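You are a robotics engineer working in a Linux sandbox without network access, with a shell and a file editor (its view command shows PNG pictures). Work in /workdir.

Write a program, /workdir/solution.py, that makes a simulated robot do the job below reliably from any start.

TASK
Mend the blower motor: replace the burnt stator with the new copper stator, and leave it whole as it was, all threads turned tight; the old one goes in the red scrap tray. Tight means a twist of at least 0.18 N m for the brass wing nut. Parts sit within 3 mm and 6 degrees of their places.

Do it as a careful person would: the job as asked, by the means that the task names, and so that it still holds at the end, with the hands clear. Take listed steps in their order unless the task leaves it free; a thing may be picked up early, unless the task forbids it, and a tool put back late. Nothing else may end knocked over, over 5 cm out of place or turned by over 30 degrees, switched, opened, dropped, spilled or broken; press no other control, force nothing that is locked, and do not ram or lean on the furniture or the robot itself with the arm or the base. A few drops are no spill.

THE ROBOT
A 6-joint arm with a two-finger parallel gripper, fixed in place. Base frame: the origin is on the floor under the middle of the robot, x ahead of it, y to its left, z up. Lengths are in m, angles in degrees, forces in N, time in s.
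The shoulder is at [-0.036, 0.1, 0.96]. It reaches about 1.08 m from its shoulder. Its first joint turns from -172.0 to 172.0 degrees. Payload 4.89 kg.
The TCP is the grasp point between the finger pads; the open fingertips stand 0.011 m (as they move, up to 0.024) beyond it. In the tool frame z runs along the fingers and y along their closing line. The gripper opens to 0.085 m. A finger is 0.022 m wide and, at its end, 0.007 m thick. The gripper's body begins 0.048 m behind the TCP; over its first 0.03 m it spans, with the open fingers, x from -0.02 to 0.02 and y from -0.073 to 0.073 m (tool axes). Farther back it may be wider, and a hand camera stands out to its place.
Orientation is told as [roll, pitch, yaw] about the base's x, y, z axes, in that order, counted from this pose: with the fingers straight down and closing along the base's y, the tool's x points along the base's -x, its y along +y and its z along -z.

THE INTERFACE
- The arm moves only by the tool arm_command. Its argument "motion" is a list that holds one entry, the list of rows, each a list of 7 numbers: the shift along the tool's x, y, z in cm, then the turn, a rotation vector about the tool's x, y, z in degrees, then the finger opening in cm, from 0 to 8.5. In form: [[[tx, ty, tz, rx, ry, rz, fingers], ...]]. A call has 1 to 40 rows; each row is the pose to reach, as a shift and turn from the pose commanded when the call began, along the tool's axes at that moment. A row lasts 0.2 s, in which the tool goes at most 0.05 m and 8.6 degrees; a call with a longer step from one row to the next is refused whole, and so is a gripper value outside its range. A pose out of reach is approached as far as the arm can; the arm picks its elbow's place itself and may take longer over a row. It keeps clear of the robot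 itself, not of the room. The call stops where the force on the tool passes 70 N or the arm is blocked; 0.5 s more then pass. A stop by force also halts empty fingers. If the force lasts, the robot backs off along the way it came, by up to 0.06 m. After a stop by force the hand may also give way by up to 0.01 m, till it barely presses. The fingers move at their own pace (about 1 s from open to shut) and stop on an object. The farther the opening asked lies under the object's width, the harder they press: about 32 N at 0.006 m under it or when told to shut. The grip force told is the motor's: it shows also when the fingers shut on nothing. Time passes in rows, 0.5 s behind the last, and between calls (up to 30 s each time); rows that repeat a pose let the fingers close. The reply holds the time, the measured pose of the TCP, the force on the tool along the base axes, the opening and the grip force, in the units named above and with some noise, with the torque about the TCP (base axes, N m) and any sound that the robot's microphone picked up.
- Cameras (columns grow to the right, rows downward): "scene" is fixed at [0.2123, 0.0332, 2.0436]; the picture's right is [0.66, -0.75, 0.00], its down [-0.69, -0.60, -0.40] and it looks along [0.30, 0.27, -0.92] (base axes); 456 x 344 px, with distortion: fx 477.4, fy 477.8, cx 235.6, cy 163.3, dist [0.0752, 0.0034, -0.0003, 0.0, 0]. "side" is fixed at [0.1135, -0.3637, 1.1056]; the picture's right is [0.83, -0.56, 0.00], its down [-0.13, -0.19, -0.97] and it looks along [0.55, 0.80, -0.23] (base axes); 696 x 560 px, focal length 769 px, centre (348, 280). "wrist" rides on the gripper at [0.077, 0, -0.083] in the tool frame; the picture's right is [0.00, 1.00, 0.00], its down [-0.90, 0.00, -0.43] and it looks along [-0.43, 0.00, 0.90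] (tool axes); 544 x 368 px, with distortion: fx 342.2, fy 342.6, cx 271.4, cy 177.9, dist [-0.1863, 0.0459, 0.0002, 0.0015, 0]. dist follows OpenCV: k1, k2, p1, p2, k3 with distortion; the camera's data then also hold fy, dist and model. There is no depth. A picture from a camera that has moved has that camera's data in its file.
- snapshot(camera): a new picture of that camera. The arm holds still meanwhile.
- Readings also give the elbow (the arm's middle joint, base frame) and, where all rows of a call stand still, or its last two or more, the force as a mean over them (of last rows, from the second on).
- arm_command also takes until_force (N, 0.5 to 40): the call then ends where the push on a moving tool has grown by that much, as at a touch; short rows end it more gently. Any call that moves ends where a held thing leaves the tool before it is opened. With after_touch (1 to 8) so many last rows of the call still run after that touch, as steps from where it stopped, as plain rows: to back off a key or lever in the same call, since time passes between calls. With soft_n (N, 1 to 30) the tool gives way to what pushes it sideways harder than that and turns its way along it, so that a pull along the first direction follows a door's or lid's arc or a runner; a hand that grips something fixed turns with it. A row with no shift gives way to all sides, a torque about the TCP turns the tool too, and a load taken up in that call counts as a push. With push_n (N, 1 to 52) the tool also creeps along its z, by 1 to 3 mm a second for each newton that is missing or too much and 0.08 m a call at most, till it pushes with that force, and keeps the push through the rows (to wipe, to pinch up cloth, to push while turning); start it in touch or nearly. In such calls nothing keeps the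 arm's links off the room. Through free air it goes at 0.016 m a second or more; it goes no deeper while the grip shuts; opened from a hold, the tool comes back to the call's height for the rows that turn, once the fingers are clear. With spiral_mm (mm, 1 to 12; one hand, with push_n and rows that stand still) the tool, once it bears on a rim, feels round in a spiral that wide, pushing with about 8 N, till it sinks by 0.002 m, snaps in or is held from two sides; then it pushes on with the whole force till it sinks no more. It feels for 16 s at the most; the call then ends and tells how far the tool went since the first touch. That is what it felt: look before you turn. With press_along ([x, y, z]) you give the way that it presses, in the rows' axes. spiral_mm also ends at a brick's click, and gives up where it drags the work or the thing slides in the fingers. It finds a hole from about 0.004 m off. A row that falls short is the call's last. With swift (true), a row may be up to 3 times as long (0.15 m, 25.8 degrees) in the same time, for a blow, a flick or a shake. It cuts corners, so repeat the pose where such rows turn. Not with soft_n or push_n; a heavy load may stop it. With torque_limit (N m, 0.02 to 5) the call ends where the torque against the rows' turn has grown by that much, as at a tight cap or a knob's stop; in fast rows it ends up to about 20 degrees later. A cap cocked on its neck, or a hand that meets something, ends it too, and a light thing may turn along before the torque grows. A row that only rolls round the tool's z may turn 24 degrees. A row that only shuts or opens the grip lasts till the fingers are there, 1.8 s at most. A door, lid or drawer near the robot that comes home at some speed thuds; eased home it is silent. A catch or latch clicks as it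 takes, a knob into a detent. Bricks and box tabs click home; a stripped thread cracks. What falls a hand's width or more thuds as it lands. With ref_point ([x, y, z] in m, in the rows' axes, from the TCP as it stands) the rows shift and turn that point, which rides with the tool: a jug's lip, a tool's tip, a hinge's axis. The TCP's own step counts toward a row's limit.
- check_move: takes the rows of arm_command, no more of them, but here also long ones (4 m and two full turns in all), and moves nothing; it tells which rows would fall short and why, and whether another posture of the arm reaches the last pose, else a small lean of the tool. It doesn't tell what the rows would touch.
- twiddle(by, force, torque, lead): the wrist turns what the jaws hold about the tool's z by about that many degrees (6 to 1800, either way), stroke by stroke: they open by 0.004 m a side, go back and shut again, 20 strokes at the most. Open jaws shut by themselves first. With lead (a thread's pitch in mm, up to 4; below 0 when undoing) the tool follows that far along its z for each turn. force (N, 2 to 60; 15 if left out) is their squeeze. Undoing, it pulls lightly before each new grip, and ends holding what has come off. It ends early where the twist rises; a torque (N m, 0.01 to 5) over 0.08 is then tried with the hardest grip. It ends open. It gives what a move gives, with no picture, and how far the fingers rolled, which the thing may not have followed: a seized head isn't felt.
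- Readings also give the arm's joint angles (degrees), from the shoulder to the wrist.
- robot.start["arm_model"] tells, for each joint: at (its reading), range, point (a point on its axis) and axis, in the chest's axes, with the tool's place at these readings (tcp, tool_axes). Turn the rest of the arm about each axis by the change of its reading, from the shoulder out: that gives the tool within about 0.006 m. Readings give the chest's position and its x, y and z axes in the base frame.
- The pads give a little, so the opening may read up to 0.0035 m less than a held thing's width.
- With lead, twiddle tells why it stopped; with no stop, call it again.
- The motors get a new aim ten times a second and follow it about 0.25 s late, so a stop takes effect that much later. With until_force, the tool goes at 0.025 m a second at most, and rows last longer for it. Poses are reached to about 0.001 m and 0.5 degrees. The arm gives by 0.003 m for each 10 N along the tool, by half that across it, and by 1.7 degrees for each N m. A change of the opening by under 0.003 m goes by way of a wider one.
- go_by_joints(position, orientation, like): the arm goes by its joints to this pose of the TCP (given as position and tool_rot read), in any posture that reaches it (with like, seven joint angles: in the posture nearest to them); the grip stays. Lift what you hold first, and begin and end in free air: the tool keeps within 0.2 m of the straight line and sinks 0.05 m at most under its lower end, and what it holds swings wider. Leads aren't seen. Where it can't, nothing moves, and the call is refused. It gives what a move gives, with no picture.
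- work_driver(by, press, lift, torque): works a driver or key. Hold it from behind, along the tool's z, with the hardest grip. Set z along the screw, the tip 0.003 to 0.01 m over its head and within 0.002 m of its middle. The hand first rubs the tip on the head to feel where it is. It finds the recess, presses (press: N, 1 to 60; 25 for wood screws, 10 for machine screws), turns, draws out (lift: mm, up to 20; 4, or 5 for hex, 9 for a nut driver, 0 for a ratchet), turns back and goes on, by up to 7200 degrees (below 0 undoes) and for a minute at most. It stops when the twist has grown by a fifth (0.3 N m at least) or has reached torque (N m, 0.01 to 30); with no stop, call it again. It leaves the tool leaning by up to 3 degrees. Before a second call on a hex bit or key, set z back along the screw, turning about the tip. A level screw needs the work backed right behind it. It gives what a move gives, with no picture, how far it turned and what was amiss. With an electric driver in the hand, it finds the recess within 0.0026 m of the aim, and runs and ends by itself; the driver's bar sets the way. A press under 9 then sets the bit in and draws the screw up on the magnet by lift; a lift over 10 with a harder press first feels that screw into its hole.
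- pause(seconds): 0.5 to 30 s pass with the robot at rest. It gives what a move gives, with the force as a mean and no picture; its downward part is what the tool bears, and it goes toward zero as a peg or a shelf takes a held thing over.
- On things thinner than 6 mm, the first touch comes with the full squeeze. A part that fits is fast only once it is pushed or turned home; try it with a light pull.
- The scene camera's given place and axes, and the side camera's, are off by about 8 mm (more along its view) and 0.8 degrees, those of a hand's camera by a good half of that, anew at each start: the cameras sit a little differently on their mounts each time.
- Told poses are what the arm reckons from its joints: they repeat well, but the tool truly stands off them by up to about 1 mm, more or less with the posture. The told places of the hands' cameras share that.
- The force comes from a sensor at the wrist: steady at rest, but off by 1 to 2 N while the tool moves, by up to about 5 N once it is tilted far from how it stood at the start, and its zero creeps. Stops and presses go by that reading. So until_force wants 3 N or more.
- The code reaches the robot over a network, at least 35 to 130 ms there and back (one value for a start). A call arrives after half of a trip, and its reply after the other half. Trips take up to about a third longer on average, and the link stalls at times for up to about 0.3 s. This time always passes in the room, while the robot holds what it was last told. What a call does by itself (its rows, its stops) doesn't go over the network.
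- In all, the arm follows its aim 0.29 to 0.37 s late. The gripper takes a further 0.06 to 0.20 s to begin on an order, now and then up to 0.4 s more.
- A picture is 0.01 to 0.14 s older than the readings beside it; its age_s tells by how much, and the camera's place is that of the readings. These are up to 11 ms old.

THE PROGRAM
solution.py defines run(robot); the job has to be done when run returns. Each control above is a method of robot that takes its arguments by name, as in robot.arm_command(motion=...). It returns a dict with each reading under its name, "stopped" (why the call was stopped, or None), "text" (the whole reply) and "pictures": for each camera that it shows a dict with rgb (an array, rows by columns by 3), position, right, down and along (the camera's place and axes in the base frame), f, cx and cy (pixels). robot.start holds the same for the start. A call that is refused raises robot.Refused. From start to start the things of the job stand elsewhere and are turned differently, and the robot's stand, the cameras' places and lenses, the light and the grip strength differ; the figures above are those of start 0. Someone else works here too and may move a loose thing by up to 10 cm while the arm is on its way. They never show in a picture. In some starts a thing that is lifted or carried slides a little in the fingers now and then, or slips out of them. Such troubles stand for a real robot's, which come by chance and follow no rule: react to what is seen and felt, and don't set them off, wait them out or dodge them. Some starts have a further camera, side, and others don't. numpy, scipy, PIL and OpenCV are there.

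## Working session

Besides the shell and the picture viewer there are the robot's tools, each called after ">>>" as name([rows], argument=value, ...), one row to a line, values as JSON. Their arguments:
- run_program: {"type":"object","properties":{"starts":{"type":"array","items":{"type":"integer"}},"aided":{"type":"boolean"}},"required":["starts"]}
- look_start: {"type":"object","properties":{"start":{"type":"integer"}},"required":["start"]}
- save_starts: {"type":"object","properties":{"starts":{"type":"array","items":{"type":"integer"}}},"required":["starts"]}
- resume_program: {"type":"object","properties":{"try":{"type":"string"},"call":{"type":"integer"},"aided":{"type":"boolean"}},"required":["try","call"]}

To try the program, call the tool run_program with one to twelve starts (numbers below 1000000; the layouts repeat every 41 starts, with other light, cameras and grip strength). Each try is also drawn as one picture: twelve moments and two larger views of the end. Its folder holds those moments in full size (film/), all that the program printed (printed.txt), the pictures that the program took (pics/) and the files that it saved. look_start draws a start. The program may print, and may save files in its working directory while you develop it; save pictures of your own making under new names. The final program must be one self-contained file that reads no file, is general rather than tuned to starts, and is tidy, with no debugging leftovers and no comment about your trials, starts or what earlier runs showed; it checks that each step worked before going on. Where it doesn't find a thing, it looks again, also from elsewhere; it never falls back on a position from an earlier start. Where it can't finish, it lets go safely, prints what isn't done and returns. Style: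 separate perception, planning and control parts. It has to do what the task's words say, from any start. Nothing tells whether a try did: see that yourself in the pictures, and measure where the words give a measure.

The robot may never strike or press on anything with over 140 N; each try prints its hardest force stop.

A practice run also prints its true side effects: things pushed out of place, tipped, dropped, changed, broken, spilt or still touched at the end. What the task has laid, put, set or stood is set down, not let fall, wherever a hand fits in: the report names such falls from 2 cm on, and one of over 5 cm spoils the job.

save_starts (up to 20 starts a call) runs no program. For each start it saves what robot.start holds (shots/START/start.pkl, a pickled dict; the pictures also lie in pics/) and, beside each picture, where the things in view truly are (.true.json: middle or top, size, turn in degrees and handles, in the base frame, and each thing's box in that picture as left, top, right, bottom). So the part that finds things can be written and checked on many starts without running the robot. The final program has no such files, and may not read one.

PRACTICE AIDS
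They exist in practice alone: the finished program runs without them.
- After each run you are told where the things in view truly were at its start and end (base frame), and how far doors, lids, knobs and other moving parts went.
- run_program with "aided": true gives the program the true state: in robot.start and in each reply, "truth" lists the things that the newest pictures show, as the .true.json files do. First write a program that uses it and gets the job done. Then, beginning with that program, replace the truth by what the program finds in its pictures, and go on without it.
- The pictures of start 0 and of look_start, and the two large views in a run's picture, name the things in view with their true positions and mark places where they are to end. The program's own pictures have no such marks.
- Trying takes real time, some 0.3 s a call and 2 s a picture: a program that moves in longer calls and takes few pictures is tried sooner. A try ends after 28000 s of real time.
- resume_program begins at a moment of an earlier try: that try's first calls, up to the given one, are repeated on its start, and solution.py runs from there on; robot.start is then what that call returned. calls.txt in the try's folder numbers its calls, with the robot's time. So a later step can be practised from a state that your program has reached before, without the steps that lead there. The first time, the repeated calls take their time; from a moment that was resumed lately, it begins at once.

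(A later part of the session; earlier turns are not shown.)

```bash
cd /workdir && cat src/p3_planning.py
```

```text
# ======================================================================================
# Planning: reach, clearance, grasps, parking places and paths
# ======================================================================================

FINGERS_DOWN = np.diag([-1.0, 1.0, -1.0])
ROLL_LIMIT = 165


def hand_pose(p, yaw, lean=(0, 0, 0)):
    """Fingers down, with the camera on the side opposite to `yaw`; then leant over."""
    return Pose(p, turn(lean) @ turn(yaw * Z) @ FINGERS_DOWN)


def tips_at(point, yaw, width, lean=(0, 0, 0)):
    """The hand's pose with its fingertips, shut on a width, at a point."""
    return hand_pose(point, yaw, lean).backed(fingertip(width))


def lean_and_yaw(hand):
    lean = swing(-Z, hand.axis)
    return lean, heading(-(turn(-lean) @ hand.R)[:, 0])


def read_pose(reply):
    axes = Rotation.from_euler("xyz", reply["tool_rot"], degrees=True).as_matrix()
    return Pose(reply["position"], axes @ FINGERS_DOWN)


class Kinematics:
    """The arm's geometry, read from its model."""

    def __init__(self, start):
        model = start["arm_model"]
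        point, axis = np.array(model["point"]), np.array(model["axis"])
        tcp = np.array(model["tcp"])

        def between(a, b):
            return np.linalg.norm(np.cross(point[b] - point[a], unit(axis[a])))

        self.base = np.r_[point[0, :2], point[1, 2]] + start["chest position"]
        self.span = between(1, 3) + between(3, 4)
        self.sideways = (point[6] - point[0]) @ axis[1]
        self.wrist = between(6, 5)
        self.tool = abs((tcp - point[5]) @ axis[6])
        self.camera = read_pose(start).inverse @ View(start["pictures"]["wrist"]).pose

    def swivel(self, p):
        """The first joint's angle with the wrist over a point."""
        offset = p - self.base
        return heading(offset) - math.degrees(
            math.asin(min(1, self.sideways / max(math.hypot(*offset[:2]), 1e-6))))

    def posture(self, hand):
        """Spare reach, the last joint's angle, and the middles of the wrist's housings."""
        third = hand.p - self.tool * hand.axis
        across = towards(self.swivel(third) + 90)
        back = unit(np.cross(across, hand.axis))
        second = third + self.wrist * back
        first = second - self.sideways * across
        roll = math.degrees(math.atan2(np.cross(back, hand.R[:, 0]) @ hand.axis, back @ hand.R[:, 0]))
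        return self.span - np.linalg.norm(first - self.base), roll, np.array([first, second, third])

    def reaches(self, hand, spare=0.002):
        left, roll, _ = self.posture(hand)
        return spare <= left < 0.5 and abs(roll) <= ROLL_LIMIT

    def outward(self, p):
        return unit((p - self.base) * (1, 1, 0))

    def within_reach(self, hand, spare=0.004):
        """The pose, drawn in towards the robot as far as its reach demands."""
        for _ in range(4):
            lack = spare - self.posture(hand)[0]
            if lack > 0:
                hand = hand.shifted(-1.05 * lack * self.outward(hand.p))
        return hand

    def viewpoint(self, target, distance, yaw=0.0, pitch=0.0):
        """A pose that has the hand camera look at a point; `yaw` counts from the way out to it."""
        yaw += heading(self.outward(target))
        hand = hand_pose((0, 0, 0), yaw, pitch * towards(yaw + 90))
        return self.within_reach(hand.shifted(target - hand @ self.camera @ (distance * Z)))

    def lean_to_reach(self, hand):
        """The least outward lean of the fingers that brings a pose within reach."""
        lack = max(0.0, 0.001 - self.posture(hand)[0])
        return np.cross(self.outward(hand.p), Z) * math.degrees(lack / (self.tool + 0.03))

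    def path(self, start, goal, pace, turn_pace=8.0):
        """Rows from one pose to another, eased at both ends; the wrist keeps off its stop."""
        (lean_a, yaw_a), (lean_b, yaw_b) = lean_and_yaw(start), lean_and_yaw(goal)
        swivel_a, swivel_b = (self.swivel(pose.p - self.tool * pose.axis) for pose in (start, goal))
        roll = wrap(swivel_b - swivel_a) + wrap(yaw_b - swivel_b) - wrap(yaw_a - swivel_a)
        length = max(np.linalg.norm(goal.p - start.p) / pace,
                     (abs(roll) + np.linalg.norm(lean_b - lean_a)) / turn_pace)
        count = math.ceil(length + 1.2) if length > 0.7 else 1
        speeds = np.minimum(1, 0.4 * np.minimum(np.arange(count) + 1, np.arange(count, 0, -1)))
        while speeds.sum() < length:
            speeds = np.insert(speeds, len(speeds) // 2, 1)
        return [hand_pose(start.p + s * (goal.p - start.p), yaw_a + s * roll,
                          lean_a + s * (lean_b - lean_a)) for s in np.cumsum(speeds) / speeds.sum()]


@lru_cache(maxsize=None)
def skin(shape):
    """Points on a shape's edges, a few millimetres apart."""
    points = np.vstack([np.vstack([solid.corners, solid.edges[:, :3]]) for solid in shape.solids])
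    return points[np.unique(np.round(points / 0.004), axis=0, return_index=True)[1]]


def gap(first, second, enough=0.03):
    """The least distance between two bodies, if it is under `enough`."""
    least = enough
    for a, b in ((first, second), (second, first)):
        points = a.pose @ skin(a.shape)
        points = points[np.linalg.norm(points - b.middle, axis=1) < b.shape.radius + enough]
        if len(points):
            least = min(least, b.distance(points).min())
    return least


@dataclass
class Grasp:
    """The hand's pose in a part's frame, the width it holds and its opening before."""
    hand: Pose
    width: float
    opening: float
    awkwardness: float = 0.0


def grasps_from_above(height, width, opening, step):
    return [Grasp(tips_at(height * Z, yaw, width), width, opening) for yaw in range(0, 360, step)]


WING_GRASPS = grasps_from_above(NUT_HUB + 0.001, WING_THICKNESS, 0.02, 180)
BOSS_GRASPS = grasps_from_above(SHIELD_FACE + 0.002, BOSS_WIDTH, 0.045, 15)
CORE_GRASPS = grasps_from_above(CORE_TOP - 0.0075, CORE_WIDTH, WIDEST, 15)
COIL_GRASPS = grasps_from_above(CORE_TOP + 0.001, COIL_WIDTH, 0.078, 15)
FITTING_GRASPS = {WING_NUT: WING_GRASPS, END_SHIELD: BOSS_GRASPS, NEW_STATOR: CORE_GRASPS,
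                  OLD_STATOR: CORE_GRASPS + COIL_GRASPS}

TRAVEL_HEIGHT = 0.046
LEAFLET = Shape([Slab([(0.148, 0), (0.32, 0), (0.32, 0.27), (0.265, 0.27)], Y, Z, -0.23, 0.23)])


class Workplace:
    """What is known of the bench and of the things on it."""

    CELL = 0.005

    def __init__(self, kinematics, motor):
        self.kinematics, self.motor = kinematics, motor
        self.bodies = {"base": Body(BASE, motor), "leaflet": Body(LEAFLET, motor)}
        self.grid = level_grid(motor.p, 0.45, self.CELL)
        self.bare = np.zeros(self.grid.shape[:2], bool)
        self.seated = set()
        for name in (*NUTS, "end shield", "old stator"):
            self.note_seated(name)

    @property
    def level(self):
        return self.motor.p[2]

    def seat(self, name):
        """A part's place on the motor."""
        if name in NUTS:
            return self.motor @ Pose((NUTS[name] * STUD_SPACING, 0, NUT_SEAT))
        return self.motor.raised(SHIELD_SEAT if name == "end shield" else STATOR_SEAT)

    def note(self, name, pose):
        self.bodies[name] = Body(KINDS[name].shape, pose)

    def note_seated(self, name):
        self.note(name, self.seat(name))
        self.seated.add(name)

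    def note_motor(self, motor):
        self.motor = motor
        self.bodies["base"] = Body(BASE, motor)
        for name in list(self.seated):
            self.note_seated(name)

    def forget(self, name):
        self.bodies.pop(name, None)
        self.seated.discard(name)

    def note_bare_bench(self, view):
        self.bare |= sample(bare_bench(view), view.project(self.grid)) > 0.5

    def covers(self, points):
        """Whether points lie over the bench in front of the leaflet."""
        local = self.motor.local(points)
        return (abs(local[..., 0]) < 0.42) & (local[..., 1] > -0.2) & (local[..., 1] < 0.17)

    def supports(self, view, pixel, others):
        """The heights at which a thing seen at a pixel may rest."""
        rays = view.rays(pixel)
        hit = view.pose.p[2] + rays[0, 2] * depth(view, rays, others)[0]
        return [self.level, hit] if 0.002 < hit - self.level < SHAFT_TOP else [self.level]

    def others(self, *names):
        return [body for name, body in self.bodies.items() if name not in names]

    def clearance(self, hand, opening, without=(), load=None):
        """The least gap from the hand and its load to other things; below 0 on a collision."""
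        body = Body(hand_shape(round(opening, 3)), hand)
        housings = self.kinematics.posture(hand)[2]
        floor = min((hand @ body.shape.corners)[:, 2].min(), housings[:, 2].min() - 0.08)
        if floor < self.level + 0.001:
            return floor - self.level - 0.001
        movers = [body] + ([Body(load.shape, hand @ load.pose)] if load else [])
        return min(min(other.distance(housings).min() - 0.07, *(gap(m, other) for m in movers))
                   for other in self.others(*without))

    def clear_way(self, start, goal, opening, without=(), load=None, margin=0.005):
        rows = self.kinematics.path(start, goal, 0.012, 12)
        return all(self.kinematics.reaches(row, -0.001) and
                   self.clearance(row, opening, without, load) >= margin for row in rows)

    def route(self, start, goal, opening, without=(), load=None):
        """The lowest clear way found from one pose to another, as a list of poses, or None."""
        line = [start] + self.kinematics.path(start, goal, 0.005, 2)
        margin = min(0.008, *(self.clearance(end, opening, without, load) - 0.001
                              for end in (start, goal)))
        ways = [[]]
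        for lift in (0, 0.02, 0.045, 0.075, 0.11, 0.15):
            height = max(start.p[2], goal.p[2]) + lift
            for shares in ([0.5], [0.25], [0.75], [0], [1], [0, 0.6], [0.4, 1], [0, 1]):
                stops = [line[round(share * (len(line) - 1))] for share in shares]
                ways.append([self.kinematics.within_reach(stop.raised(height - stop.p[2]), 0.001)
                             for stop in stops])
        for way in ways:
            poses = [start, *way, goal]
            if all(self.clear_way(a, b, opening, without, load, margin)
                   for a, b in zip(poses, poses[1:])):
                return poses[1:]
        return None

    def way_over_the_top(self, start, goal):
        height = max(start.p[2], goal.p[2], self.level + 0.22)
        return [self.kinematics.within_reach(end.raised(height - end.p[2]))
                for end in (start, goal)] + [goal]

    def viewpoint(self, target, distance, yaw=0.0, pitch=0.0):
        """A pose to look at a point from; farther off or turned if the hand needs the room."""
        for more in np.arange(0, 0.3, 0.03):
            for aside in (0, 30, -30, 60, -60):
                hand = self.kinematics.viewpoint(target, distance + more, yaw + aside, pitch)
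                if self.kinematics.reaches(hand) and self.clearance(hand, WIDEST) > 0.015:
                    return hand
        return self.kinematics.viewpoint(self.motor.p, 0.42)

    def search_views(self, last):
        """Targets, distances and sides to look from, for a thing last known as a body."""
        if last:
            foot = last.middle * (1, 1, 0) + (self.level + 0.02) * Z
            yield foot, 0.3, 0
        for yaw in (0, 70, -70):
            for x, y in ((0, -0.02), (0.18, -0.04), (-0.16, -0.04)):
                yield self.motor @ (x, y, 0.02), 0.34, yaw

    def hover(self, hand, body):
        """The pose from which the hand comes straight in to a grasp."""
        height = max(self.level + TRAVEL_HEIGHT, body.top) + 0.008 - (hand.p + 0.012 * hand.axis)[2]
        return hand.backed(height / max(-hand.axis[2], 0.6))

    def choose_grasp(self, name, grasps):
        """The grasp with most room round the hand and the least turn of the wrist, or None."""
        body, best, least = self.bodies[name], None, np.inf
        for grasp in grasps:
            hand = body.pose @ grasp.hand
            cost = grasp.awkwardness + abs(self.kinematics.posture(hand)[1]) / 90
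            if cost >= least or hand.axis[2] > -0.45:
                continue
            ends = hand, self.hover(hand, body)
            if all(self.kinematics.reaches(end) for end in ends):
                room = min(self.clearance(end, grasp.opening, [name]) for end in ends)
                cost += 150 * max(0.0, 0.008 - room)
                if room > 0 and cost < least:
                    best, least = grasp, cost
        return best

    def open_spots(self, radius, without=()):
        """Points with bare bench all round, and how far that reaches."""
        room = cv2.distanceTransform(np.uint8(self.bare), cv2.DIST_L2, 5)[::2, ::2] * self.CELL
        spots, room = self.grid[::2, ::2][room > radius], room[room > radius]
        for body in self.others(*without):
            room = np.minimum(room, body.distance(spots + 0.006 * Z))
        return spots[room > radius], room[room > radius]

    def parking_place(self, load, hand):
        """The hand's pose for standing its load near by, off the ways that the stators take."""
        radius = np.linalg.norm(load.shape.corners[:, :2], axis=1).max()
        spots, room = self.open_spots(radius + 0.012)
        part = hand @ load.pose
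        cost = apart(spots, part.p) + 2 * np.maximum(0, radius + 0.045 - room)
        cost += 2 * np.maximum(0, self.motor.local(spots)[:, 1])
        for name in {"tray", "new stator"} & (self.bodies.keys() - self.seated):
            way = self.bodies[name].pose.p - self.motor.p
            share = np.clip((spots - self.motor.p) @ way / (way @ way), 0, 1)
            cost += np.maximum(0, radius + 0.07 - apart(spots, self.motor.p + np.outer(share, way)))
        level = part.turned(swing(part.axis, Z))
        for spot in spots[np.argsort(cost)]:
            for yaw in (0, 30, -30, 60, -60, 90, -90):
                goal = Pose(spot, level.R).turned(yaw * Z) @ load.pose.inverse
                if (self.kinematics.reaches(goal.raised(0.06), 0.012)
                        and self.clearance(goal, 0.04) > 0.012):
                    return goal
        return None

    def placing(self, load, places, opening, without=()):
        """The hand's pose that puts its load at the handiest of several places, or None."""
        def cost(hand):
            room = min(0.008, self.clearance(hand, opening, without))
            return abs(self.kinematics.posture(hand)[1]) / 90 - 150 * room if room > 0 else np.inf

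        hands = [place @ load.pose.inverse for place in places]
        hands = [hand for hand in hands if self.kinematics.reaches(hand) and cost(hand) < np.inf]
        return min(hands, key=cost, default=None)
```

```bash
cd /workdir && cat src/p4_control.py
```

```text
# ======================================================================================
# Control: moving, feeling, gripping and turning
# ======================================================================================

class Stuck(Exception):
    """The job cannot go on."""


class Upset(Exception):
    """Something went otherwise than planned; the step starts afresh with a look."""


class Arm:
    """Keeps track of the commanded pose, which the rows of each call are counted from."""

    SQUEEZE = 0.006
    STIFFNESS_ALONG = 3300.0
    STIFFNESS_ACROSS = 6700.0

    def __init__(self, robot):
        self.robot = robot
        self.kinematics = Kinematics(robot.start)
        self.reply = robot.start
        self.aim = self.pose
        self.opening = min(self.width, WIDEST)
        self.held_width = None

    @property
    def pose(self):
        return read_pose(self.reply)

    @property
    def width(self):
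        return self.reply["width"]

    def send(self, rows, **limits):
        """Runs (pose, opening) rows. Returns why they stopped early, if they did."""
        for first in range(0, len(rows), 40):
            batch, origin = rows[first:first + 40], self.aim
            motion = [[*(100 * origin.local(pose.p)), *turn_vector(origin.R.T @ pose.R), 100 * opening]
                      for pose, opening in batch]
            self.reply = self.robot.arm_command(motion=[np.round(motion, 5).tolist()], **limits)
            self.aim, self.opening = batch[-1]
            stopped = self.reply["stopped"]
            if stopped or "push_n" in limits:
                self.aim = self.pose
            if self.held_width and self.width < self.held_width - min(0.003, self.held_width / 2):
                self.held_width = None
                raise Upset("the part slipped out of the fingers")
            if stopped:
                return stopped
        return None

    def move(self, *goals, opening=None, pace=0.04, settle=1):
        """Goes through free air by way of the given poses."""
        opening = self.opening if opening is None else opening
        poses = [self.aim]
        for goal in goals:
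            poses += self.kinematics.path(poses[-1], goal, pace)
        poses += poses[-1:] * settle
        if self.send([(pose, opening) for pose in poses[1:]]):
            raise Upset("the arm was stopped on its way")

    def feel(self, goal, force=4.0, pace=0.004):
        """Goes straight to a pose unless something is met. Returns whether it met something."""
        start = self.aim
        poses = self.kinematics.path(start, goal, pace)
        if not self.send([(pose, self.opening) for pose in poses], until_force=force):
            return False
        way = unit(goal.p - start.p)
        if np.linalg.norm(np.cross(self.pose.p - start.p, way)) < 0.002:
            self.aim = Pose(start.p + way * ((self.pose.p - start.p) @ way), goal.R)
        return True

    def feel_round(self, radius, push):
        """Pushes along the fingers and feels round for a hole. Returns how far the hand sank."""
        start = self.pose
        self.send([(self.aim, self.opening)] * 3, push_n=push, spiral_mm=1000 * radius)
        return start.local(self.pose.p)[2]

    def force(self):
        """The mean force on the tool at rest."""
        self.send([(self.aim, self.opening)] * 2)
        return np.array(self.reply.get("mean force", self.reply["wrist_force"]))

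    def twist(self, readings=3):
        """The mean torque about the vertical at rest."""
        values = []
        for _ in range(readings):
            self.send([(self.aim, self.opening)])
            values.append(self.reply["torque"][2])
        return float(np.mean(values))

    def open(self, opening):
        self.held_width = None
        self.send([(self.aim, min(opening, WIDEST))])

    def grip(self, width, tolerance):
        """Closes on a thing of the given width. Returns whether it is held."""
        self.open(max(0.0, width - tolerance - self.SQUEEZE))
        if abs(self.width - width) <= tolerance and self.reply["finger_force"] > 8:
            self.held_width = self.width
        return self.held_width is not None

    def look(self, mount):
        hand = Body(hand_shape(round(max(self.width, 0.0), 3)), self.pose)
        return View(self.robot.snapshot(camera="wrist")["pictures"]["wrist"], mount, hand)

    def look_from_above(self):
        return View(self.robot.snapshot(camera="scene")["pictures"]["scene"])


class Lookout:
    """Takes the hand camera where it is needed and keeps the map of the workplace true."""

    BENCH_HEIGHTS = (0.74, 0.6, 0.88)

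    def __init__(self, arm):
        self.arm, self.kinematics = arm, arm.kinematics
        self.mount = np.zeros(6)
        self.place = None
        self.sightings, self.overviews = [], []

    def look(self):
        return self.arm.look(self.mount)

    def go(self, goal, opening=None, without=(), load=None):
        """Moves to a pose by a way that is clear of everything known."""
        start = self.arm.aim
        opening = self.arm.opening if opening is None else opening
        way = self.place.route(start, goal, max(opening, self.arm.width), without, load)
        self.arm.move(*(way or self.place.way_over_the_top(start, goal)), opening=opening)

    def look_at(self, target, distance, yaw=0.0, pitch=0.0):
        self.go(self.place.viewpoint(target, distance, yaw, pitch), WIDEST)
        return self.look()

    def places_to_search(self):
        """Where the motor may be: as the scene camera suggests, and then all round."""
        for bearing in (None, 0, 40, -40, 80, -80):
            if bearing is not None:
                yield self.kinematics.base * (1, 1, 0) + 0.75 * towards(bearing) + self.BENCH_HEIGHTS[0] * Z
            view = self.arm.look_from_above()
            for height in self.BENCH_HEIGHTS:
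                for hint in motor_hints(view, height):
                    if 0.4 < apart(hint, self.kinematics.base) < 1.0:
                        yield hint
                        break

    def survey(self):
        """Finds the motor and views it from several sides, which also calibrates the camera."""
        for hint in self.places_to_search():
            goal = self.kinematics.viewpoint(hint + 0.03 * Z, 0.45)
            goal = goal.raised(max(0.0, self.BENCH_HEIGHTS[0] + 0.32 - goal.p[2]))
            self.arm.move(self.kinematics.within_reach(goal), opening=WIDEST)
            view = self.look()
            found = [find_motor(view, near) for near in [hint, *motor_hints(view, hint[2])]]
            motor = next((pose for pose in found if pose is not None), None)
            if motor is not None:
                break
        else:
            raise Stuck("the motor cannot be found")
        self.place = Workplace(self.kinematics, motor)
        self.sightings, self.overviews = [(view, motor)], [view]
        aside = np.cross(Z, self.kinematics.outward(motor.p))
        views = [(0, 0, 0.06), (90, 0, 0), (0, 25, 0), (-90, 0, 0), (0, 0, -0.06),
                 (-45, 0, 0), (0, 12, 0), (45, 0, 0)]
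        for count, (yaw, pitch, side) in enumerate(views):
            if count >= 5 and len(self.sightings) >= 6:
                break
            target = motor.p + 0.075 * Z + side * aside
            self.arm.move(self.kinematics.viewpoint(target, 0.21 + pitch / 800, yaw, pitch))
            view = self.look()
            seen = find_motor(view, motor.p)
            if seen is not None:
                self.sightings.append((view, seen))
        if len(self.sightings) < 4:
            raise Stuck("the motor cannot be seen clearly")
        self.calibrate()
        self.overviews.append(self.look_at(self.place.motor @ (0.1, -0.1, 0), 0.42))
        for view in self.overviews:
            self.place.note_bare_bench(view)
        for name in ("tray", "new stator"):
            if not self.sight(name, self.overviews[-1]):
                self.locate(name)

    def calibrate(self, height=None):
        motor, self.mount = calibrate(self.sightings, height)
        self.place.note_motor(motor)

    def sight(self, name, view, held=None):
        """Notes the best sighting of a thing in a picture. Returns it, if there is one."""
        others = self.place.others(name) + ([held] if held else [])
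        seen = find(view, KINDS[name], self.place, others)
        if seen and seen[0].plausible:
            self.place.note(name, seen[0].pose)
            return seen[0]
        return None

    def confirm(self, name):
        """Looks whether a part is still where it was noted, and notes it more exactly."""
        pose, kind = self.place.bodies[name].pose, KINDS[name]
        level = pose.tilt < 1
        errors = slack(0.0015, 0.0002 if level else 0.001, 0 if level else 3, 3 if kind.period else 0)
        seen = judge(self.look(), kind, pose, self.place.others(name), errors)
        if seen.plausible:
            self.place.note(name, seen.pose)
        return seen.plausible

    def locate(self, name):
        """Finds a thing, where it was last seen or elsewhere, and looks at it closely."""
        last = self.place.bodies.get(name)
        self.place.forget(name)
        for target, distance, yaw in self.place.search_views(last):
            if self.sight(name, self.look_at(target, distance, yaw)):
                middle = self.place.bodies[name].middle
                close = 0.16 + 1.2 * KINDS[name].shape.radius
                if self.sight(name, self.look_at(middle, close)):
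                    return
                self.place.forget(name)
        raise Stuck(f"the {name} cannot be found")


class Handler:
    """Picks parts up, carries them and sets them down."""

    def __init__(self, arm, lookout):
        self.arm, self.lookout, self.place = arm, lookout, lookout.place
        self.kinematics = arm.kinematics
        self.name = self.load = self.grasp = None

    @property
    def part(self):
        """The held part, in the base frame."""
        return Body(self.load.shape, self.arm.pose @ self.load.pose)

    def take(self, name, grasp):
        """Closes the fingers, which stand round a part, and takes it off the map."""
        if not self.arm.grip(grasp.width, min(0.003, 0.6 * grasp.width)):
            self.arm.open(grasp.opening)
            self.arm.feel(self.arm.aim.backed(0.04), force=10)
            raise Upset(f"the fingers missed the {name}")
        self.name, self.grasp = name, grasp
        self.load = Body(KINDS[name].shape, grasp.hand.inverse)
        self.place.forget(name)

    def pick(self, name, grasp):
        """Takes hold of a located part, looking again on the way in."""
        arm, place = self.arm, self.place
        loose = name not in place.seated

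        def hand():
            return place.bodies[name].pose @ grasp.hand

        hover = place.hover(hand(), place.bodies[name])
        self.lookout.go(hover, grasp.opening)
        if loose and not self.lookout.confirm(name):
            raise Upset(f"the {name} is not where it was")
        arm.move(place.hover(hand(), place.bodies[name]), settle=0)
        met = arm.feel(hand(), pace=0.005) and np.linalg.norm(arm.aim.p - hand().p) > 0.003
        if met or (loose and not self.lookout.confirm(name)):
            arm.move(hover)
            raise Upset(f"the {name} is not where it was")
        arm.move(hand())
        self.take(name, grasp)

    def lift(self):
        """Lifts the part straight up, clear of the bench or the motor."""
        part, place = self.part, self.place
        near = apart(part.middle, place.motor.p) < 0.05 + 0.5 * part.shape.radius
        clear = SHAFT_TOP + 0.006 if near and self.name not in NUTS else TRAVEL_HEIGHT
        goal = self.arm.aim.raised(max(0.02, place.level + clear - part.bottom))
        if self.arm.feel(self.kinematics.within_reach(goal, 0), force=20, pace=0.005):
            self.let_go()
            raise Upset("the part is caught")

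    def look_at_load(self):
        """Measures how the part sits in the fingers."""
        view, hand = self.lookout.look(), self.arm.pose
        kind = KINDS[self.name]
        errors = np.array([0.001, 0.0002, 0.0003, 0, 0.3, 1.5 if kind.period else 0])
        seen = judge(view, kind, self.part.pose, self.place.others(), errors, axes=hand.R)
        self.load = Body(self.load.shape, hand.inverse @ seen.pose)

    def carry(self, hand):
        self.lookout.go(hand, load=self.load)

    def let_go(self):
        """Opens the fingers and draws them back."""
        part, arm = self.part, self.arm
        self.place.note(self.name, part.pose)
        self.name = self.load = None
        arm.open(self.grasp.opening)
        arm.move(self.kinematics.within_reach(self.place.hover(arm.aim, part), 0), pace=0.015)

    def set_down(self, hand):
        """Carries the part over a place and lowers it until it stands there."""
        self.carry(hand.raised(TRAVEL_HEIGHT))
        met = self.arm.feel(hand.raised(0.006), force=3, pace=0.005)
        if not met:
            met = self.arm.feel(hand.raised(-0.003), force=3, pace=0.0012)
        if self.arm.aim.p[2] > hand.p[2] + 0.005:
            self.arm.move(hand.raised(TRAVEL_HEIGHT), pace=0.015)
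            return False
        self.let_go()
        return True

    def park(self):
        """Stands the part on a free spot of the bench."""
        for _ in range(4):
            hand = self.place.parking_place(self.load, self.arm.aim)
            if hand is None:
                break
            spot = (hand @ self.load.pose).p
            if self.set_down(hand):
                return
            self.place.bare &= apart(self.place.grid, spot) > 0.05
        raise Stuck(f"there is no free spot for the {self.name}")

    def fetch(self, name):
        """Takes a part in a grasp that it can be fitted with, and lifts it."""
        if name not in self.place.seated:
            self.lookout.locate(name)
        grasp = self.place.choose_grasp(name, FITTING_GRASPS[KINDS[name]])
        if grasp is None:
            raise Stuck(f"the {name} cannot be grasped")
        self.pick(name, grasp)
        self.lift()

    def recover(self):
        """After an upset: notes where a lost part may be and raises the hand."""
        if self.name and not self.arm.held_width:
            self.place.note(self.name, self.part.pose)
            self.name = self.load = None
        if self.name:
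            self.lift()
            self.park()
        else:
            self.arm.move(self.kinematics.within_reach(self.arm.aim.raised(0.05)), pace=0.015)


class NutTurner:
    """Turns a wing nut on its stud in half turns, letting go for the way back."""

    OPEN = 0.036
    STRADDLE = 0.009
    PLAY = 0.0008
    TORQUE = 0.25

    def __init__(self, arm, stud, wings):
        self.arm, self.stud = arm, np.array(stud, float)
        self.height = NUT_HUB + self.PLAY
        top = tips_at(self.stud + (self.height + THREAD_LENGTH + 0.003) * Z, 0, 0)
        self.lean = arm.kinematics.lean_to_reach(top)
        self.ahead = arm.kinematics.swivel(self.stud)
        self.yaw = self.ahead + wrap(wings - self.ahead, 180)
        self.gripped_at = []

    def hand(self, lift=0.0):
        return tips_at(self.stud + (self.height + lift) * Z, self.yaw, WING_THICKNESS, self.lean)

    def tips(self):
        return self.arm.pose @ (fingertip(WING_THICKNESS) * Z)

    def sweep(self, by, opening, step=22.5):
        """Rows that turn the hand; with shut fingers, it follows the thread."""
        count = math.ceil(abs(by) / step - 1e-6)
        rows = []
        for _ in range(count):
            self.yaw += by / count
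            self.height += 0 if opening else THREAD_PITCH * by / count / 360
            rows.append((self.hand(), opening))
        return rows + [(self.hand(), opening)]

    def wind_back(self, direction):
        """Lets go and turns the hand to where a whole stroke in that direction can begin."""
        start = self.ahead - 90 * direction
        by = start + wrap(self.yaw - start, 180) - self.yaw
        rows = [(self.hand(), self.OPEN)] + self.sweep(by, self.OPEN) if abs(by) > 90 else []
        self.arm.send(rows + [(self.hand(), 0.0)] * 2)
        if not 0.0005 < self.arm.width < WING_THICKNESS + 0.0015:
            raise Upset("the fingers missed the nut's wings")

    def room(self, direction):
        """How far the hand may turn in one stroke."""
        return min(180.0, ROLL_LIMIT - direction * (self.yaw - self.ahead))

    def find_hub(self):
        """Lowers the fingers astride the wings onto the hub. Returns its height over the seat."""
        if not self.arm.feel(self.hand(lift=-0.004), force=3, pace=0.0015):
            raise Upset("the nut is not on its stud")
        pressed = max(0.0, self.arm.force()[2]) / Arm.STIFFNESS_ALONG
        self.height = self.tips()[2] + pressed - self.stud[2] + self.PLAY
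        self.arm.move(self.hand())
        return self.height - self.PLAY - NUT_HUB

    def is_held_down(self):
        """Pulls at the gripped nut to see whether the thread holds it."""
        before = self.arm.force()[2]
        self.arm.move(self.hand(lift=0.0025))
        held = self.arm.force()[2] < before - 3
        if held:
            self.arm.move(self.hand())
        return held

    def undo(self):
        """Unscrews the nut and ends holding it."""
        turned, last_turns = 0.0, 360 * THREAD_LENGTH / THREAD_PITCH - 400
        while turned < 2 * last_turns:
            self.wind_back(1)
            start, stroke = self.tips(), self.room(1)
            self.arm.send(self.sweep(stroke, 0))
            turned += stroke
            if turned < last_turns and stroke > 170:
                self.gripped_at += [start, self.tips()]
            if turned > last_turns and not self.is_held_down():
                return
        raise Stuck("a nut does not come off")

    def stroke_down(self, step, limit):
        """One clockwise stroke. Returns whether a rising twist cut it short."""
        self.wind_back(-1)
        yaw, height = self.yaw, self.height
        if not self.arm.send(self.sweep(-self.room(-1), 0, step), torque_limit=limit):
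            return False
        self.yaw = self.ahead + wrap(lean_and_yaw(self.arm.pose)[1] - self.ahead)
        self.height = height + THREAD_PITCH * (self.yaw - yaw) / 360
        return True

    def tighten(self):
        """Turns on in small steps. Returns whether the full twist was reached."""
        self.arm.open(self.STRADDLE)
        zero = self.arm.twist(4)
        self.wind_back(-1) if self.room(-1) < 50 else self.arm.open(0)
        for count in range(14):
            twist = self.arm.twist() - zero
            if twist >= self.TORQUE:
                return True
            if count >= 5 and twist < 0.08:
                break
            self.arm.send(self.sweep(-np.clip((self.TORQUE - twist) / 0.02, 2, 5), 0))
        return False

    def do_up(self):
        """Screws the nut down from the top of its thread until it is tight."""
        self.height -= 0.0005
        for count in range(20):
            if self.stroke_down(*((22.5, 0.2) if count < 9 else (9, 0.13))) and self.tighten():
                return
            if count == 1 and not self.is_held_down():
                raise Upset("the nut has not taken the thread")
        raise Stuck("a nut does not get tight")

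    def withdraw(self):
        self.arm.open(0.02)
        self.arm.move(self.arm.kinematics.within_reach(self.hand(lift=0.045)))
```

```bash
cd /workdir && cat src/p5_job.py dbg.py dev.py
```

```text
# ======================================================================================
# The job
# ======================================================================================

class Repair:
    """The steps of the repair; each of them can be started afresh after an upset."""

    ATTEMPTS = 7

    def __init__(self, arm, lookout):
        self.arm, self.lookout, self.place = arm, lookout, lookout.place
        self.handler = Handler(arm, lookout)
        self.studs = {}

    def steps(self):
        for name in NUTS:
            yield f"take the {name} off", self.take_nut_off, name
        yield "take the end shield off", self.take_shield_off, "end shield"
        yield "put the old stator in the tray", self.scrap, "old stator"
        yield "fit the new stator", self.fit_stator, "new stator"
        yield "fit the end shield", self.fit_shield, "end shield"
        for name in NUTS:
            yield f"screw the {name} on", self.fit_nut, name

    def persist(self, step, name):
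        for _ in range(self.ATTEMPTS):
            try:
                return step(name)
            except Upset as upset:
                print(f"{name}: {upset}; trying again")
                self.handler.recover()
        raise Stuck(f"the {name} gives trouble again and again")

    def stud(self, name):
        return self.studs.get(name, self.place.seat(name).p)

    def take_nut_off(self, name):
        arm, place, handler = self.arm, self.place, self.handler
        if name in place.seated:
            turner = NutTurner(arm, self.stud(name), place.motor.yaw)
            self.lookout.go(arm.kinematics.within_reach(turner.hand(lift=0.045)), turner.STRADDLE)
            arm.move(turner.hand(lift=0.008))
            height = turner.find_hub()
            if abs(height) > 0.005:
                raise Stuck(f"the {name} is not where it was seen")
            if not self.studs:
                self.lookout.calibrate(place.level + height)
                turner.stud, turner.height = self.stud(name), turner.height - height
            turner.undo()
            self.studs[name] = np.r_[np.mean(turner.gripped_at, axis=0)[:2], turner.stud[2]]
            handler.take(name, WING_GRASPS[0])
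            handler.lift()
        else:
            handler.fetch(name)
        handler.park()

    def take_shield_off(self, name):
        self.handler.fetch(name)
        self.handler.look_at_load()
        self.handler.park()

    def scrap(self, name):
        handler, place = self.handler, self.place
        self.lookout.locate("tray")
        handler.fetch(name)
        floor = place.bodies["tray"].pose.raised(TRAY_FLOOR)
        hand = place.placing(handler.load, [floor.turned(yaw * Z) for yaw in range(0, 360, 15)],
                             handler.grasp.opening)
        if hand is None or not handler.set_down(hand):
            raise Upset("there is no room in the tray")

    def lower_over_shaft(self, hand_at, gap):
        """Lowers the held part to a gap over its seat. Returns the gap where it was stopped."""
        arm, handler = self.arm, self.handler
        top = self.place.level + SHAFT_TOP + 0.006 - (hand_at() @ handler.load.pose).p[2]
        handler.carry(hand_at().raised(top))
        handler.look_at_load()
        arm.move(hand_at().raised(top))
        for _ in range(4):
            aim = Pose(np.r_[arm.aim.p[:2], hand_at().p[2] + gap], arm.aim.R)
            if not arm.feel(aim, force=3, pace=0.0025):
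                break
            if arm.aim.p[2] - aim.p[2] < 0.0025 or arm.feel_round(0.003, 8) < 0.0015:
                break
        return arm.pose.p[2] - hand_at().p[2]

    def fit_stator(self, name):
        arm, handler, place = self.arm, self.handler, self.place
        handler.fetch(name)
        seats = [place.seat(name).turned(yaw * Z) for yaw in range(0, 360, 45)]
        hand = place.placing(handler.load, [seat.raised(0.007) for seat in seats], WIDEST)
        seat = (hand @ handler.load.pose).raised(-0.007)
        gap = self.lower_over_shaft(lambda: seat @ handler.load.pose.inverse, 0.0055)
        if gap > 0.008:
            raise Upset("the stator does not go into the housing")
        handler.let_go()
        place.note_seated(name)

    def fit_shield(self, name):
        arm, handler, place = self.arm, self.handler, self.place
        handler.fetch(name)
        seats = [place.seat(name).turned(yaw * Z) for yaw in (0, 180)]
        seat = min(seats, key=lambda seat: abs(wrap(seat.yaw - handler.part.pose.yaw)))
        gap = self.lower_over_shaft(lambda: seat @ handler.load.pose.inverse, -0.002)
        if gap > 0.002:
            raise Upset("the shield does not go home")
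        handler.let_go()
        place.note_seated(name)

    def fit_nut(self, name):
        arm, handler, place = self.arm, self.handler, self.place
        handler.fetch(name)
        turner = NutTurner(arm, self.stud(name), arm.kinematics.swivel(self.stud(name)) + 60)
        turner.height += THREAD_LENGTH
        handler.carry(arm.kinematics.within_reach(turner.hand(lift=0.02), 0))
        arm.move(turner.hand(lift=0.011))
        for _ in range(3):
            arm.feel(turner.hand(lift=-0.002), force=3, pace=0.0012)
            if turner.tips()[2] < turner.stud[2] + turner.height + 0.002:
                break
            arm.feel_round(0.004, 6)
        arm.open(turner.STRADDLE)
        handler.name = handler.load = None
        arm.move(turner.hand(lift=0.002))
        turner.find_hub()
        turner.do_up()
        turner.withdraw()
        place.note_seated(name)


def run(robot):
    arm = Arm(robot)
    lookout = Lookout(arm)
    lookout.survey()
    repair = Repair(arm, lookout)
    for title, step, name in repair.steps():
        repair.persist(step, name)
    lookout.look_at(lookout.place.motor.p, 0.35)


# ---- development harness (never part of the final file)
import pickle as _pk, traceback as _tb, time as _time, sys as _sys
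_LOG=open('log.txt','w'); _T0=_time.process_time()
np.set_printoptions(precision=4,suppress=True,linewidth=200)
def log(*a): print(*a,file=_LOG,flush=True)
def truth(name,reply=None):
    return [t for t in (reply or Spy.last).get('truth',[]) if name in t['name']]
_TN={'right nut':'nut','left nut':'nut','end shield':'shield','old stator':'burnt','new stator':'copper','tray':'scrap'}
def _where():
    f=_sys._getframe(2); names=[]
    while f:
        n=f.f_code.co_name
        if n not in ('send','f','w','persist','run','<module>','<lambda>','look') and f.f_code.co_filename==_where.__code__.co_filename: names.append(n)
        f=f.f_back
    return '.'.join(names[::-1][-3:])
class Spy:
    last=None; n=0; tag=''; lookout=None; handler=None; seen=[]
    def __init__(s,r): s.r=r; s.start=r.start; s.Refused=r.Refused; s.tape=[('start',{},r.start)]; Spy.last=r.start; Spy.me=s
    def __getattr__(s,name):
        def f(**k):
            out=getattr(s.r,name)(**k); Spy.n+=1; w=_where(); L=Spy.lookout; H=Spy.handler; st=None
            if name=='snapshot':
                Spy.seen=out.get('truth',[])
                if L and L.place: st=dict(mount=L.mount,motor=(L.place.motor.p,L.place.motor.R),bodies={n:(b.pose.p,b.pose.R) for n,b in L.place.bodies.items()},seated=set(L.place.seated),held=H and H.name and (H.name,H.load.pose.p,H.load.pose.R))
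                log(f'  {Spy.n} snap',k['camera'],w)
            elif name!='check_move':
                Spy.last=out
                log(f'  {Spy.n} t{out["time_s"]:.0f}',w,len(k['motion'][0]) if 'motion' in k else name,' '.join(f'{a[:5]}={b:.3g}' for a,b in k.items() if a!='motion' and np.isscalar(b)),*out['position'],'|',*out['tool_rot'],'F',*out.get('mean force',out['wrist_force']),'Tz',out['torque'][2],'w',out['width'],out['finger_force'],(out['stopped'] or '')[:90],out.get('sound','') or '')
            s.tape.append((name,k,out,Spy.tag or w,st))
            return out
        return f
def _err(name,pose):
    ts=[t for t in Spy.seen if _TN[name] in t['name']]
    if not ts: return ''
    c=pose@KINDS[name].shape.middle; t=min(ts,key=lambda t:np.linalg.norm(c-t.get('centre',t.get('top'))))
    return 'err %s tilt %.0f/%s dyaw %.1f'%(((c-t.get('centre',t.get('top')))*1000).round(1),pose.tilt,t.get('tilt'),wrap(pose.yaw-t['yaw'],KINDS[name].period or 45))
def _trace(owner,name,after):
    old=owner[name] if isinstance(owner,dict) else getattr(owner,name)
    def w(*a,**k):
        r=old(*a,**k); after(r,*a,**k); return r
    owner.__setitem__(name,w) if isinstance(owner,dict) else setattr(owner,name,w)
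_KN={WING_NUT:'left nut',END_SHIELD:'end shield',OLD_STATOR:'old stator',NEW_STATOR:'new stator',SCRAP_TRAY:'tray'}
def _s(kind,s): return 'ov %.2f ed %.2f %s'%(s.overlap,s.edges,_err(_KN[kind],s.pose))
_trace(Lookout,'__init__',lambda r,s,*a: setattr(Spy,'lookout',s))
_trace(Handler,'__init__',lambda r,s,*a: setattr(Spy,'handler',s))
def _cal(r,s,*a):
    t=truth('shield',s.arm.robot.start); M=s.place.motor
    log('CAL',len(s.sightings),(M.p-[*t[0]['centre'][:2],0.735])*1000 if t else M.p,wrap(M.yaw-t[0]['yaw']) if t else M.yaw,0,s.mount)
_trace(Lookout,'calibrate',_cal)
_depth=[0]; _find=find
def find(view,kind,*a,**k):
    _depth[0]+=1; r=_find(view,kind,*a,**k); _depth[0]-=1
    log('FIND',_KN[kind],*[_s(kind,s)+';' for s in r[:2]]); return r
_trace(globals(),'judge',lambda r,view,kind,*a,**k: _depth[0] or log('JUDGE',_KN[kind],_s(kind,r)))
_trace(Handler,'look_at_load',lambda r,s,*a: log('LOAD',s.name,((s.load.pose.p-s.grasp.hand.inverse.p)*1000).round(2),turn_vector(s.load.pose.R@s.grasp.hand.R).round(1)))
_trace(NutTurner,'find_hub',lambda r,s: log('HUB %.2f'%(r*1000)))
_trace(NutTurner,'undo',lambda r,s: log('STUD',((np.mean(s.gripped_at,0)-s.stud)*1000).round(2)))
_trace(Arm,'twist',lambda r,s,*a: log('TWIST %.3f'%r))
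_trace(Arm,'feel_round',lambda r,s,*a: log('SPIRAL %.1f'%(r*1000),s.reply['text'][-300:].replace('\n',' ')))
_trace(Upset,'__init__',lambda r,s,*a: log('UPSET',*a))
_persist=Repair.persist
def _p(s,step,name): log('STEP',step.__name__,name,'call',Spy.n); return _persist(s,step,name)
Repair.persist=_p
def harness(body):
    def run(robot):
        spy=Spy(robot)
        if 'wrist' not in spy.start.get('pictures',{}): spy.start=dict(spy.start,pictures=robot.snapshot(camera='wrist')['pictures'])
        try: body(spy)
        except Exception: log(_tb.format_exc()); print(_tb.format_exc()[-500:])
        finally:
            _pk.dump(spy.tape,open('tape.pkl','wb')); print('calls',Spy.n,'t',Spy.last.get('time_s'),'cpu %.0f'%(_time.process_time()-_T0))
    return run
run=harness(run)
import sys,pickle,glob,time
sys.path.insert(0,'/workdir')
exec(''.join(open(f).read() for f in sorted(glob.glob('/workdir/src/p[0-9]_*.py'))))
np.set_printoptions(precision=4,suppress=True,linewidth=170)
def draw(view,bodies,scale=3,crop=None,blockers=(),col=(0,255,0),plain=False):
    pts=[]
    for b in bodies:
        P,_=visible_outline(view,b,blockers); pts.append(view.project(b.pose@P))
    pts=np.vstack(pts) if pts else np.zeros((0,2))
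    if crop is None: crop=(0,0,view.rgb.shape[1],view.rgb.shape[0])
    elif np.isscalar(crop):
        c=np.clip(view.project(bodies[0].middle),crop,np.array(view.rgb.shape[1::-1])-crop).astype(int); crop=(c[0]-crop,c[1]-crop,c[0]+crop,c[1]+crop)
    im=cv2.resize(view.rgb[crop[1]:crop[3],crop[0]:crop[2]],None,fx=scale,fy=scale,interpolation=cv2.INTER_CUBIC)
    if not plain:
      for p in pts: cv2.circle(im,tuple(np.round(((p-crop[:2]+0.5)*scale-0.5)*16).astype(int)),12 if scale>2 else 6,col,-1,cv2.LINE_AA,4)
    return im
def label(im,t): cv2.putText(im,t,(3,13),0,0.45,(255,255,0),1); return im
def save(name,ims,cols):
    H=max(i.shape[0] for i in ims); W=max(i.shape[1] for i in ims); cols=min(cols,len(ims))
    S=np.zeros((H*((len(ims)+cols-1)//cols),W*cols,3),np.uint8)
    for k,i in enumerate(ims): S[k//cols*H:k//cols*H+i.shape[0],k%cols*W:k%cols*W+i.shape[1]]=i if i.ndim==3 else i[...,None]
    cv2.imwrite(name,S[:,:,::-1])
def oldview(f,mount=np.zeros(6)):
    d=pickle.load(open(f,'rb')); a=d['arm']
    hand=Body(hand_shape(round(a['width'],3)),Pose(a['position'],Rotation.from_euler('xyz',a['tool_rot'],degrees=True).as_matrix()@np.diag([-1,1,-1.])))
    name,pic=list(d['pictures'].items())[0]
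    v=View(pic,mount,hand if name=='wrist' else None); v.d=d; v.T={t['name']:t for t in d.get('truth',[])}; return v
def tape(run):
    """yields (index, tag, View, truth list) for wrist snapshots, with the calibrated mount"""
    import re
    T=pickle.load(open(run+'/tape.pkl','rb')); L=open(run+'/log.txt').read()
    m=re.search(r'^CAL \d+ \[(.*?)\] (\S+) (\S+) \[(.*?)\]',L,re.M)
    off=np.array(m[1].split(),float)/1000; mount=np.array(m[4].split(),float)
    t=[t for t in T[0][2]['truth'] if 'shield' in t['name']][0]; M=Pose.standing(np.array([*t['centre'][:2],0.735])+off,t['yaw']+float(m[2]))
    last=T[0][2]; out=[]
    for i,e in enumerate(T[1:],1):
        if e[0]=='snapshot':
            if e[1]['camera']=='wrist': out.append((i,e[3],(lambda e=e,last=last: View(e[2]['pictures']['wrist'],mount,Body(hand_shape(round(max(0,last['width']),3)),read_pose(last)))),e[2].get('truth',[])))
        elif e[0]!='check_move': last=e[2]
    return M,off,out
TN={'right nut':'nut','left nut':'nut','end shield':'shield','old stator':'burnt','new stator':'copper','tray':'scrap'}
class Shot:
    def __init__(s,run,i,e,last,K,T0):
        s.run,s.i,s.e,s.last,s.K,s.tag,s.st=run,i,e,last,K,e[3],e[4]; s.truth=e[2].get('truth',[])
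        t=[t for t in T0.get('truth',[]) if 'shield' in t['name']]
        s.off=s.st['motor'][0]-[*t[0]['centre'][:2],0.735] if t else np.zeros(3)
        s.id=run.split('/')[-1].replace('_start','s')+':%d'%i
    def view(s): return View(s.e[2]['pictures']['wrist'],s.st['mount'],Body(hand_shape(round(max(0,s.last['width']),3)),read_pose(s.last)))
    def place(s):
        W=Workplace(s.K,Pose(*s.st['motor']))
        for n in list(W.bodies):
            if n in KINDS: W.forget(n)
        for n,p in s.st['bodies'].items():
            if n in KINDS: W.note(n,Pose(*p))
        W.seated=set(s.st['seated']); return W
    def held(s):
        h=s.st['held']; return h and (h[0],read_pose(s.last)@Pose(*h[1:]))
    def t(s,name): return [t for t in s.truth if TN[name] in t['name'] and 'tray' not in t['name']]
    def true_pose(s,name,k=0):
        t=s.t(name)[k]; P=Pose.standing((0,0,0),t['yaw']); return P.shifted(np.array(t['centre'])+s.off-P@KINDS[name].shape.middle)
def shots(run):
    T=pickle.load(open(run+'/tape.pkl','rb')); last=T[0][2]; K=Kinematics(last); out=[]
    for i,e in enumerate(T[1:],1):
        if e[0]=='snapshot':
            if e[1]['camera']=='wrist' and e[4]: out.append(Shot(run,i,e,last,K,T[0][2]))
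        elif e[0]!='check_move': last=e[2]
    return out
```

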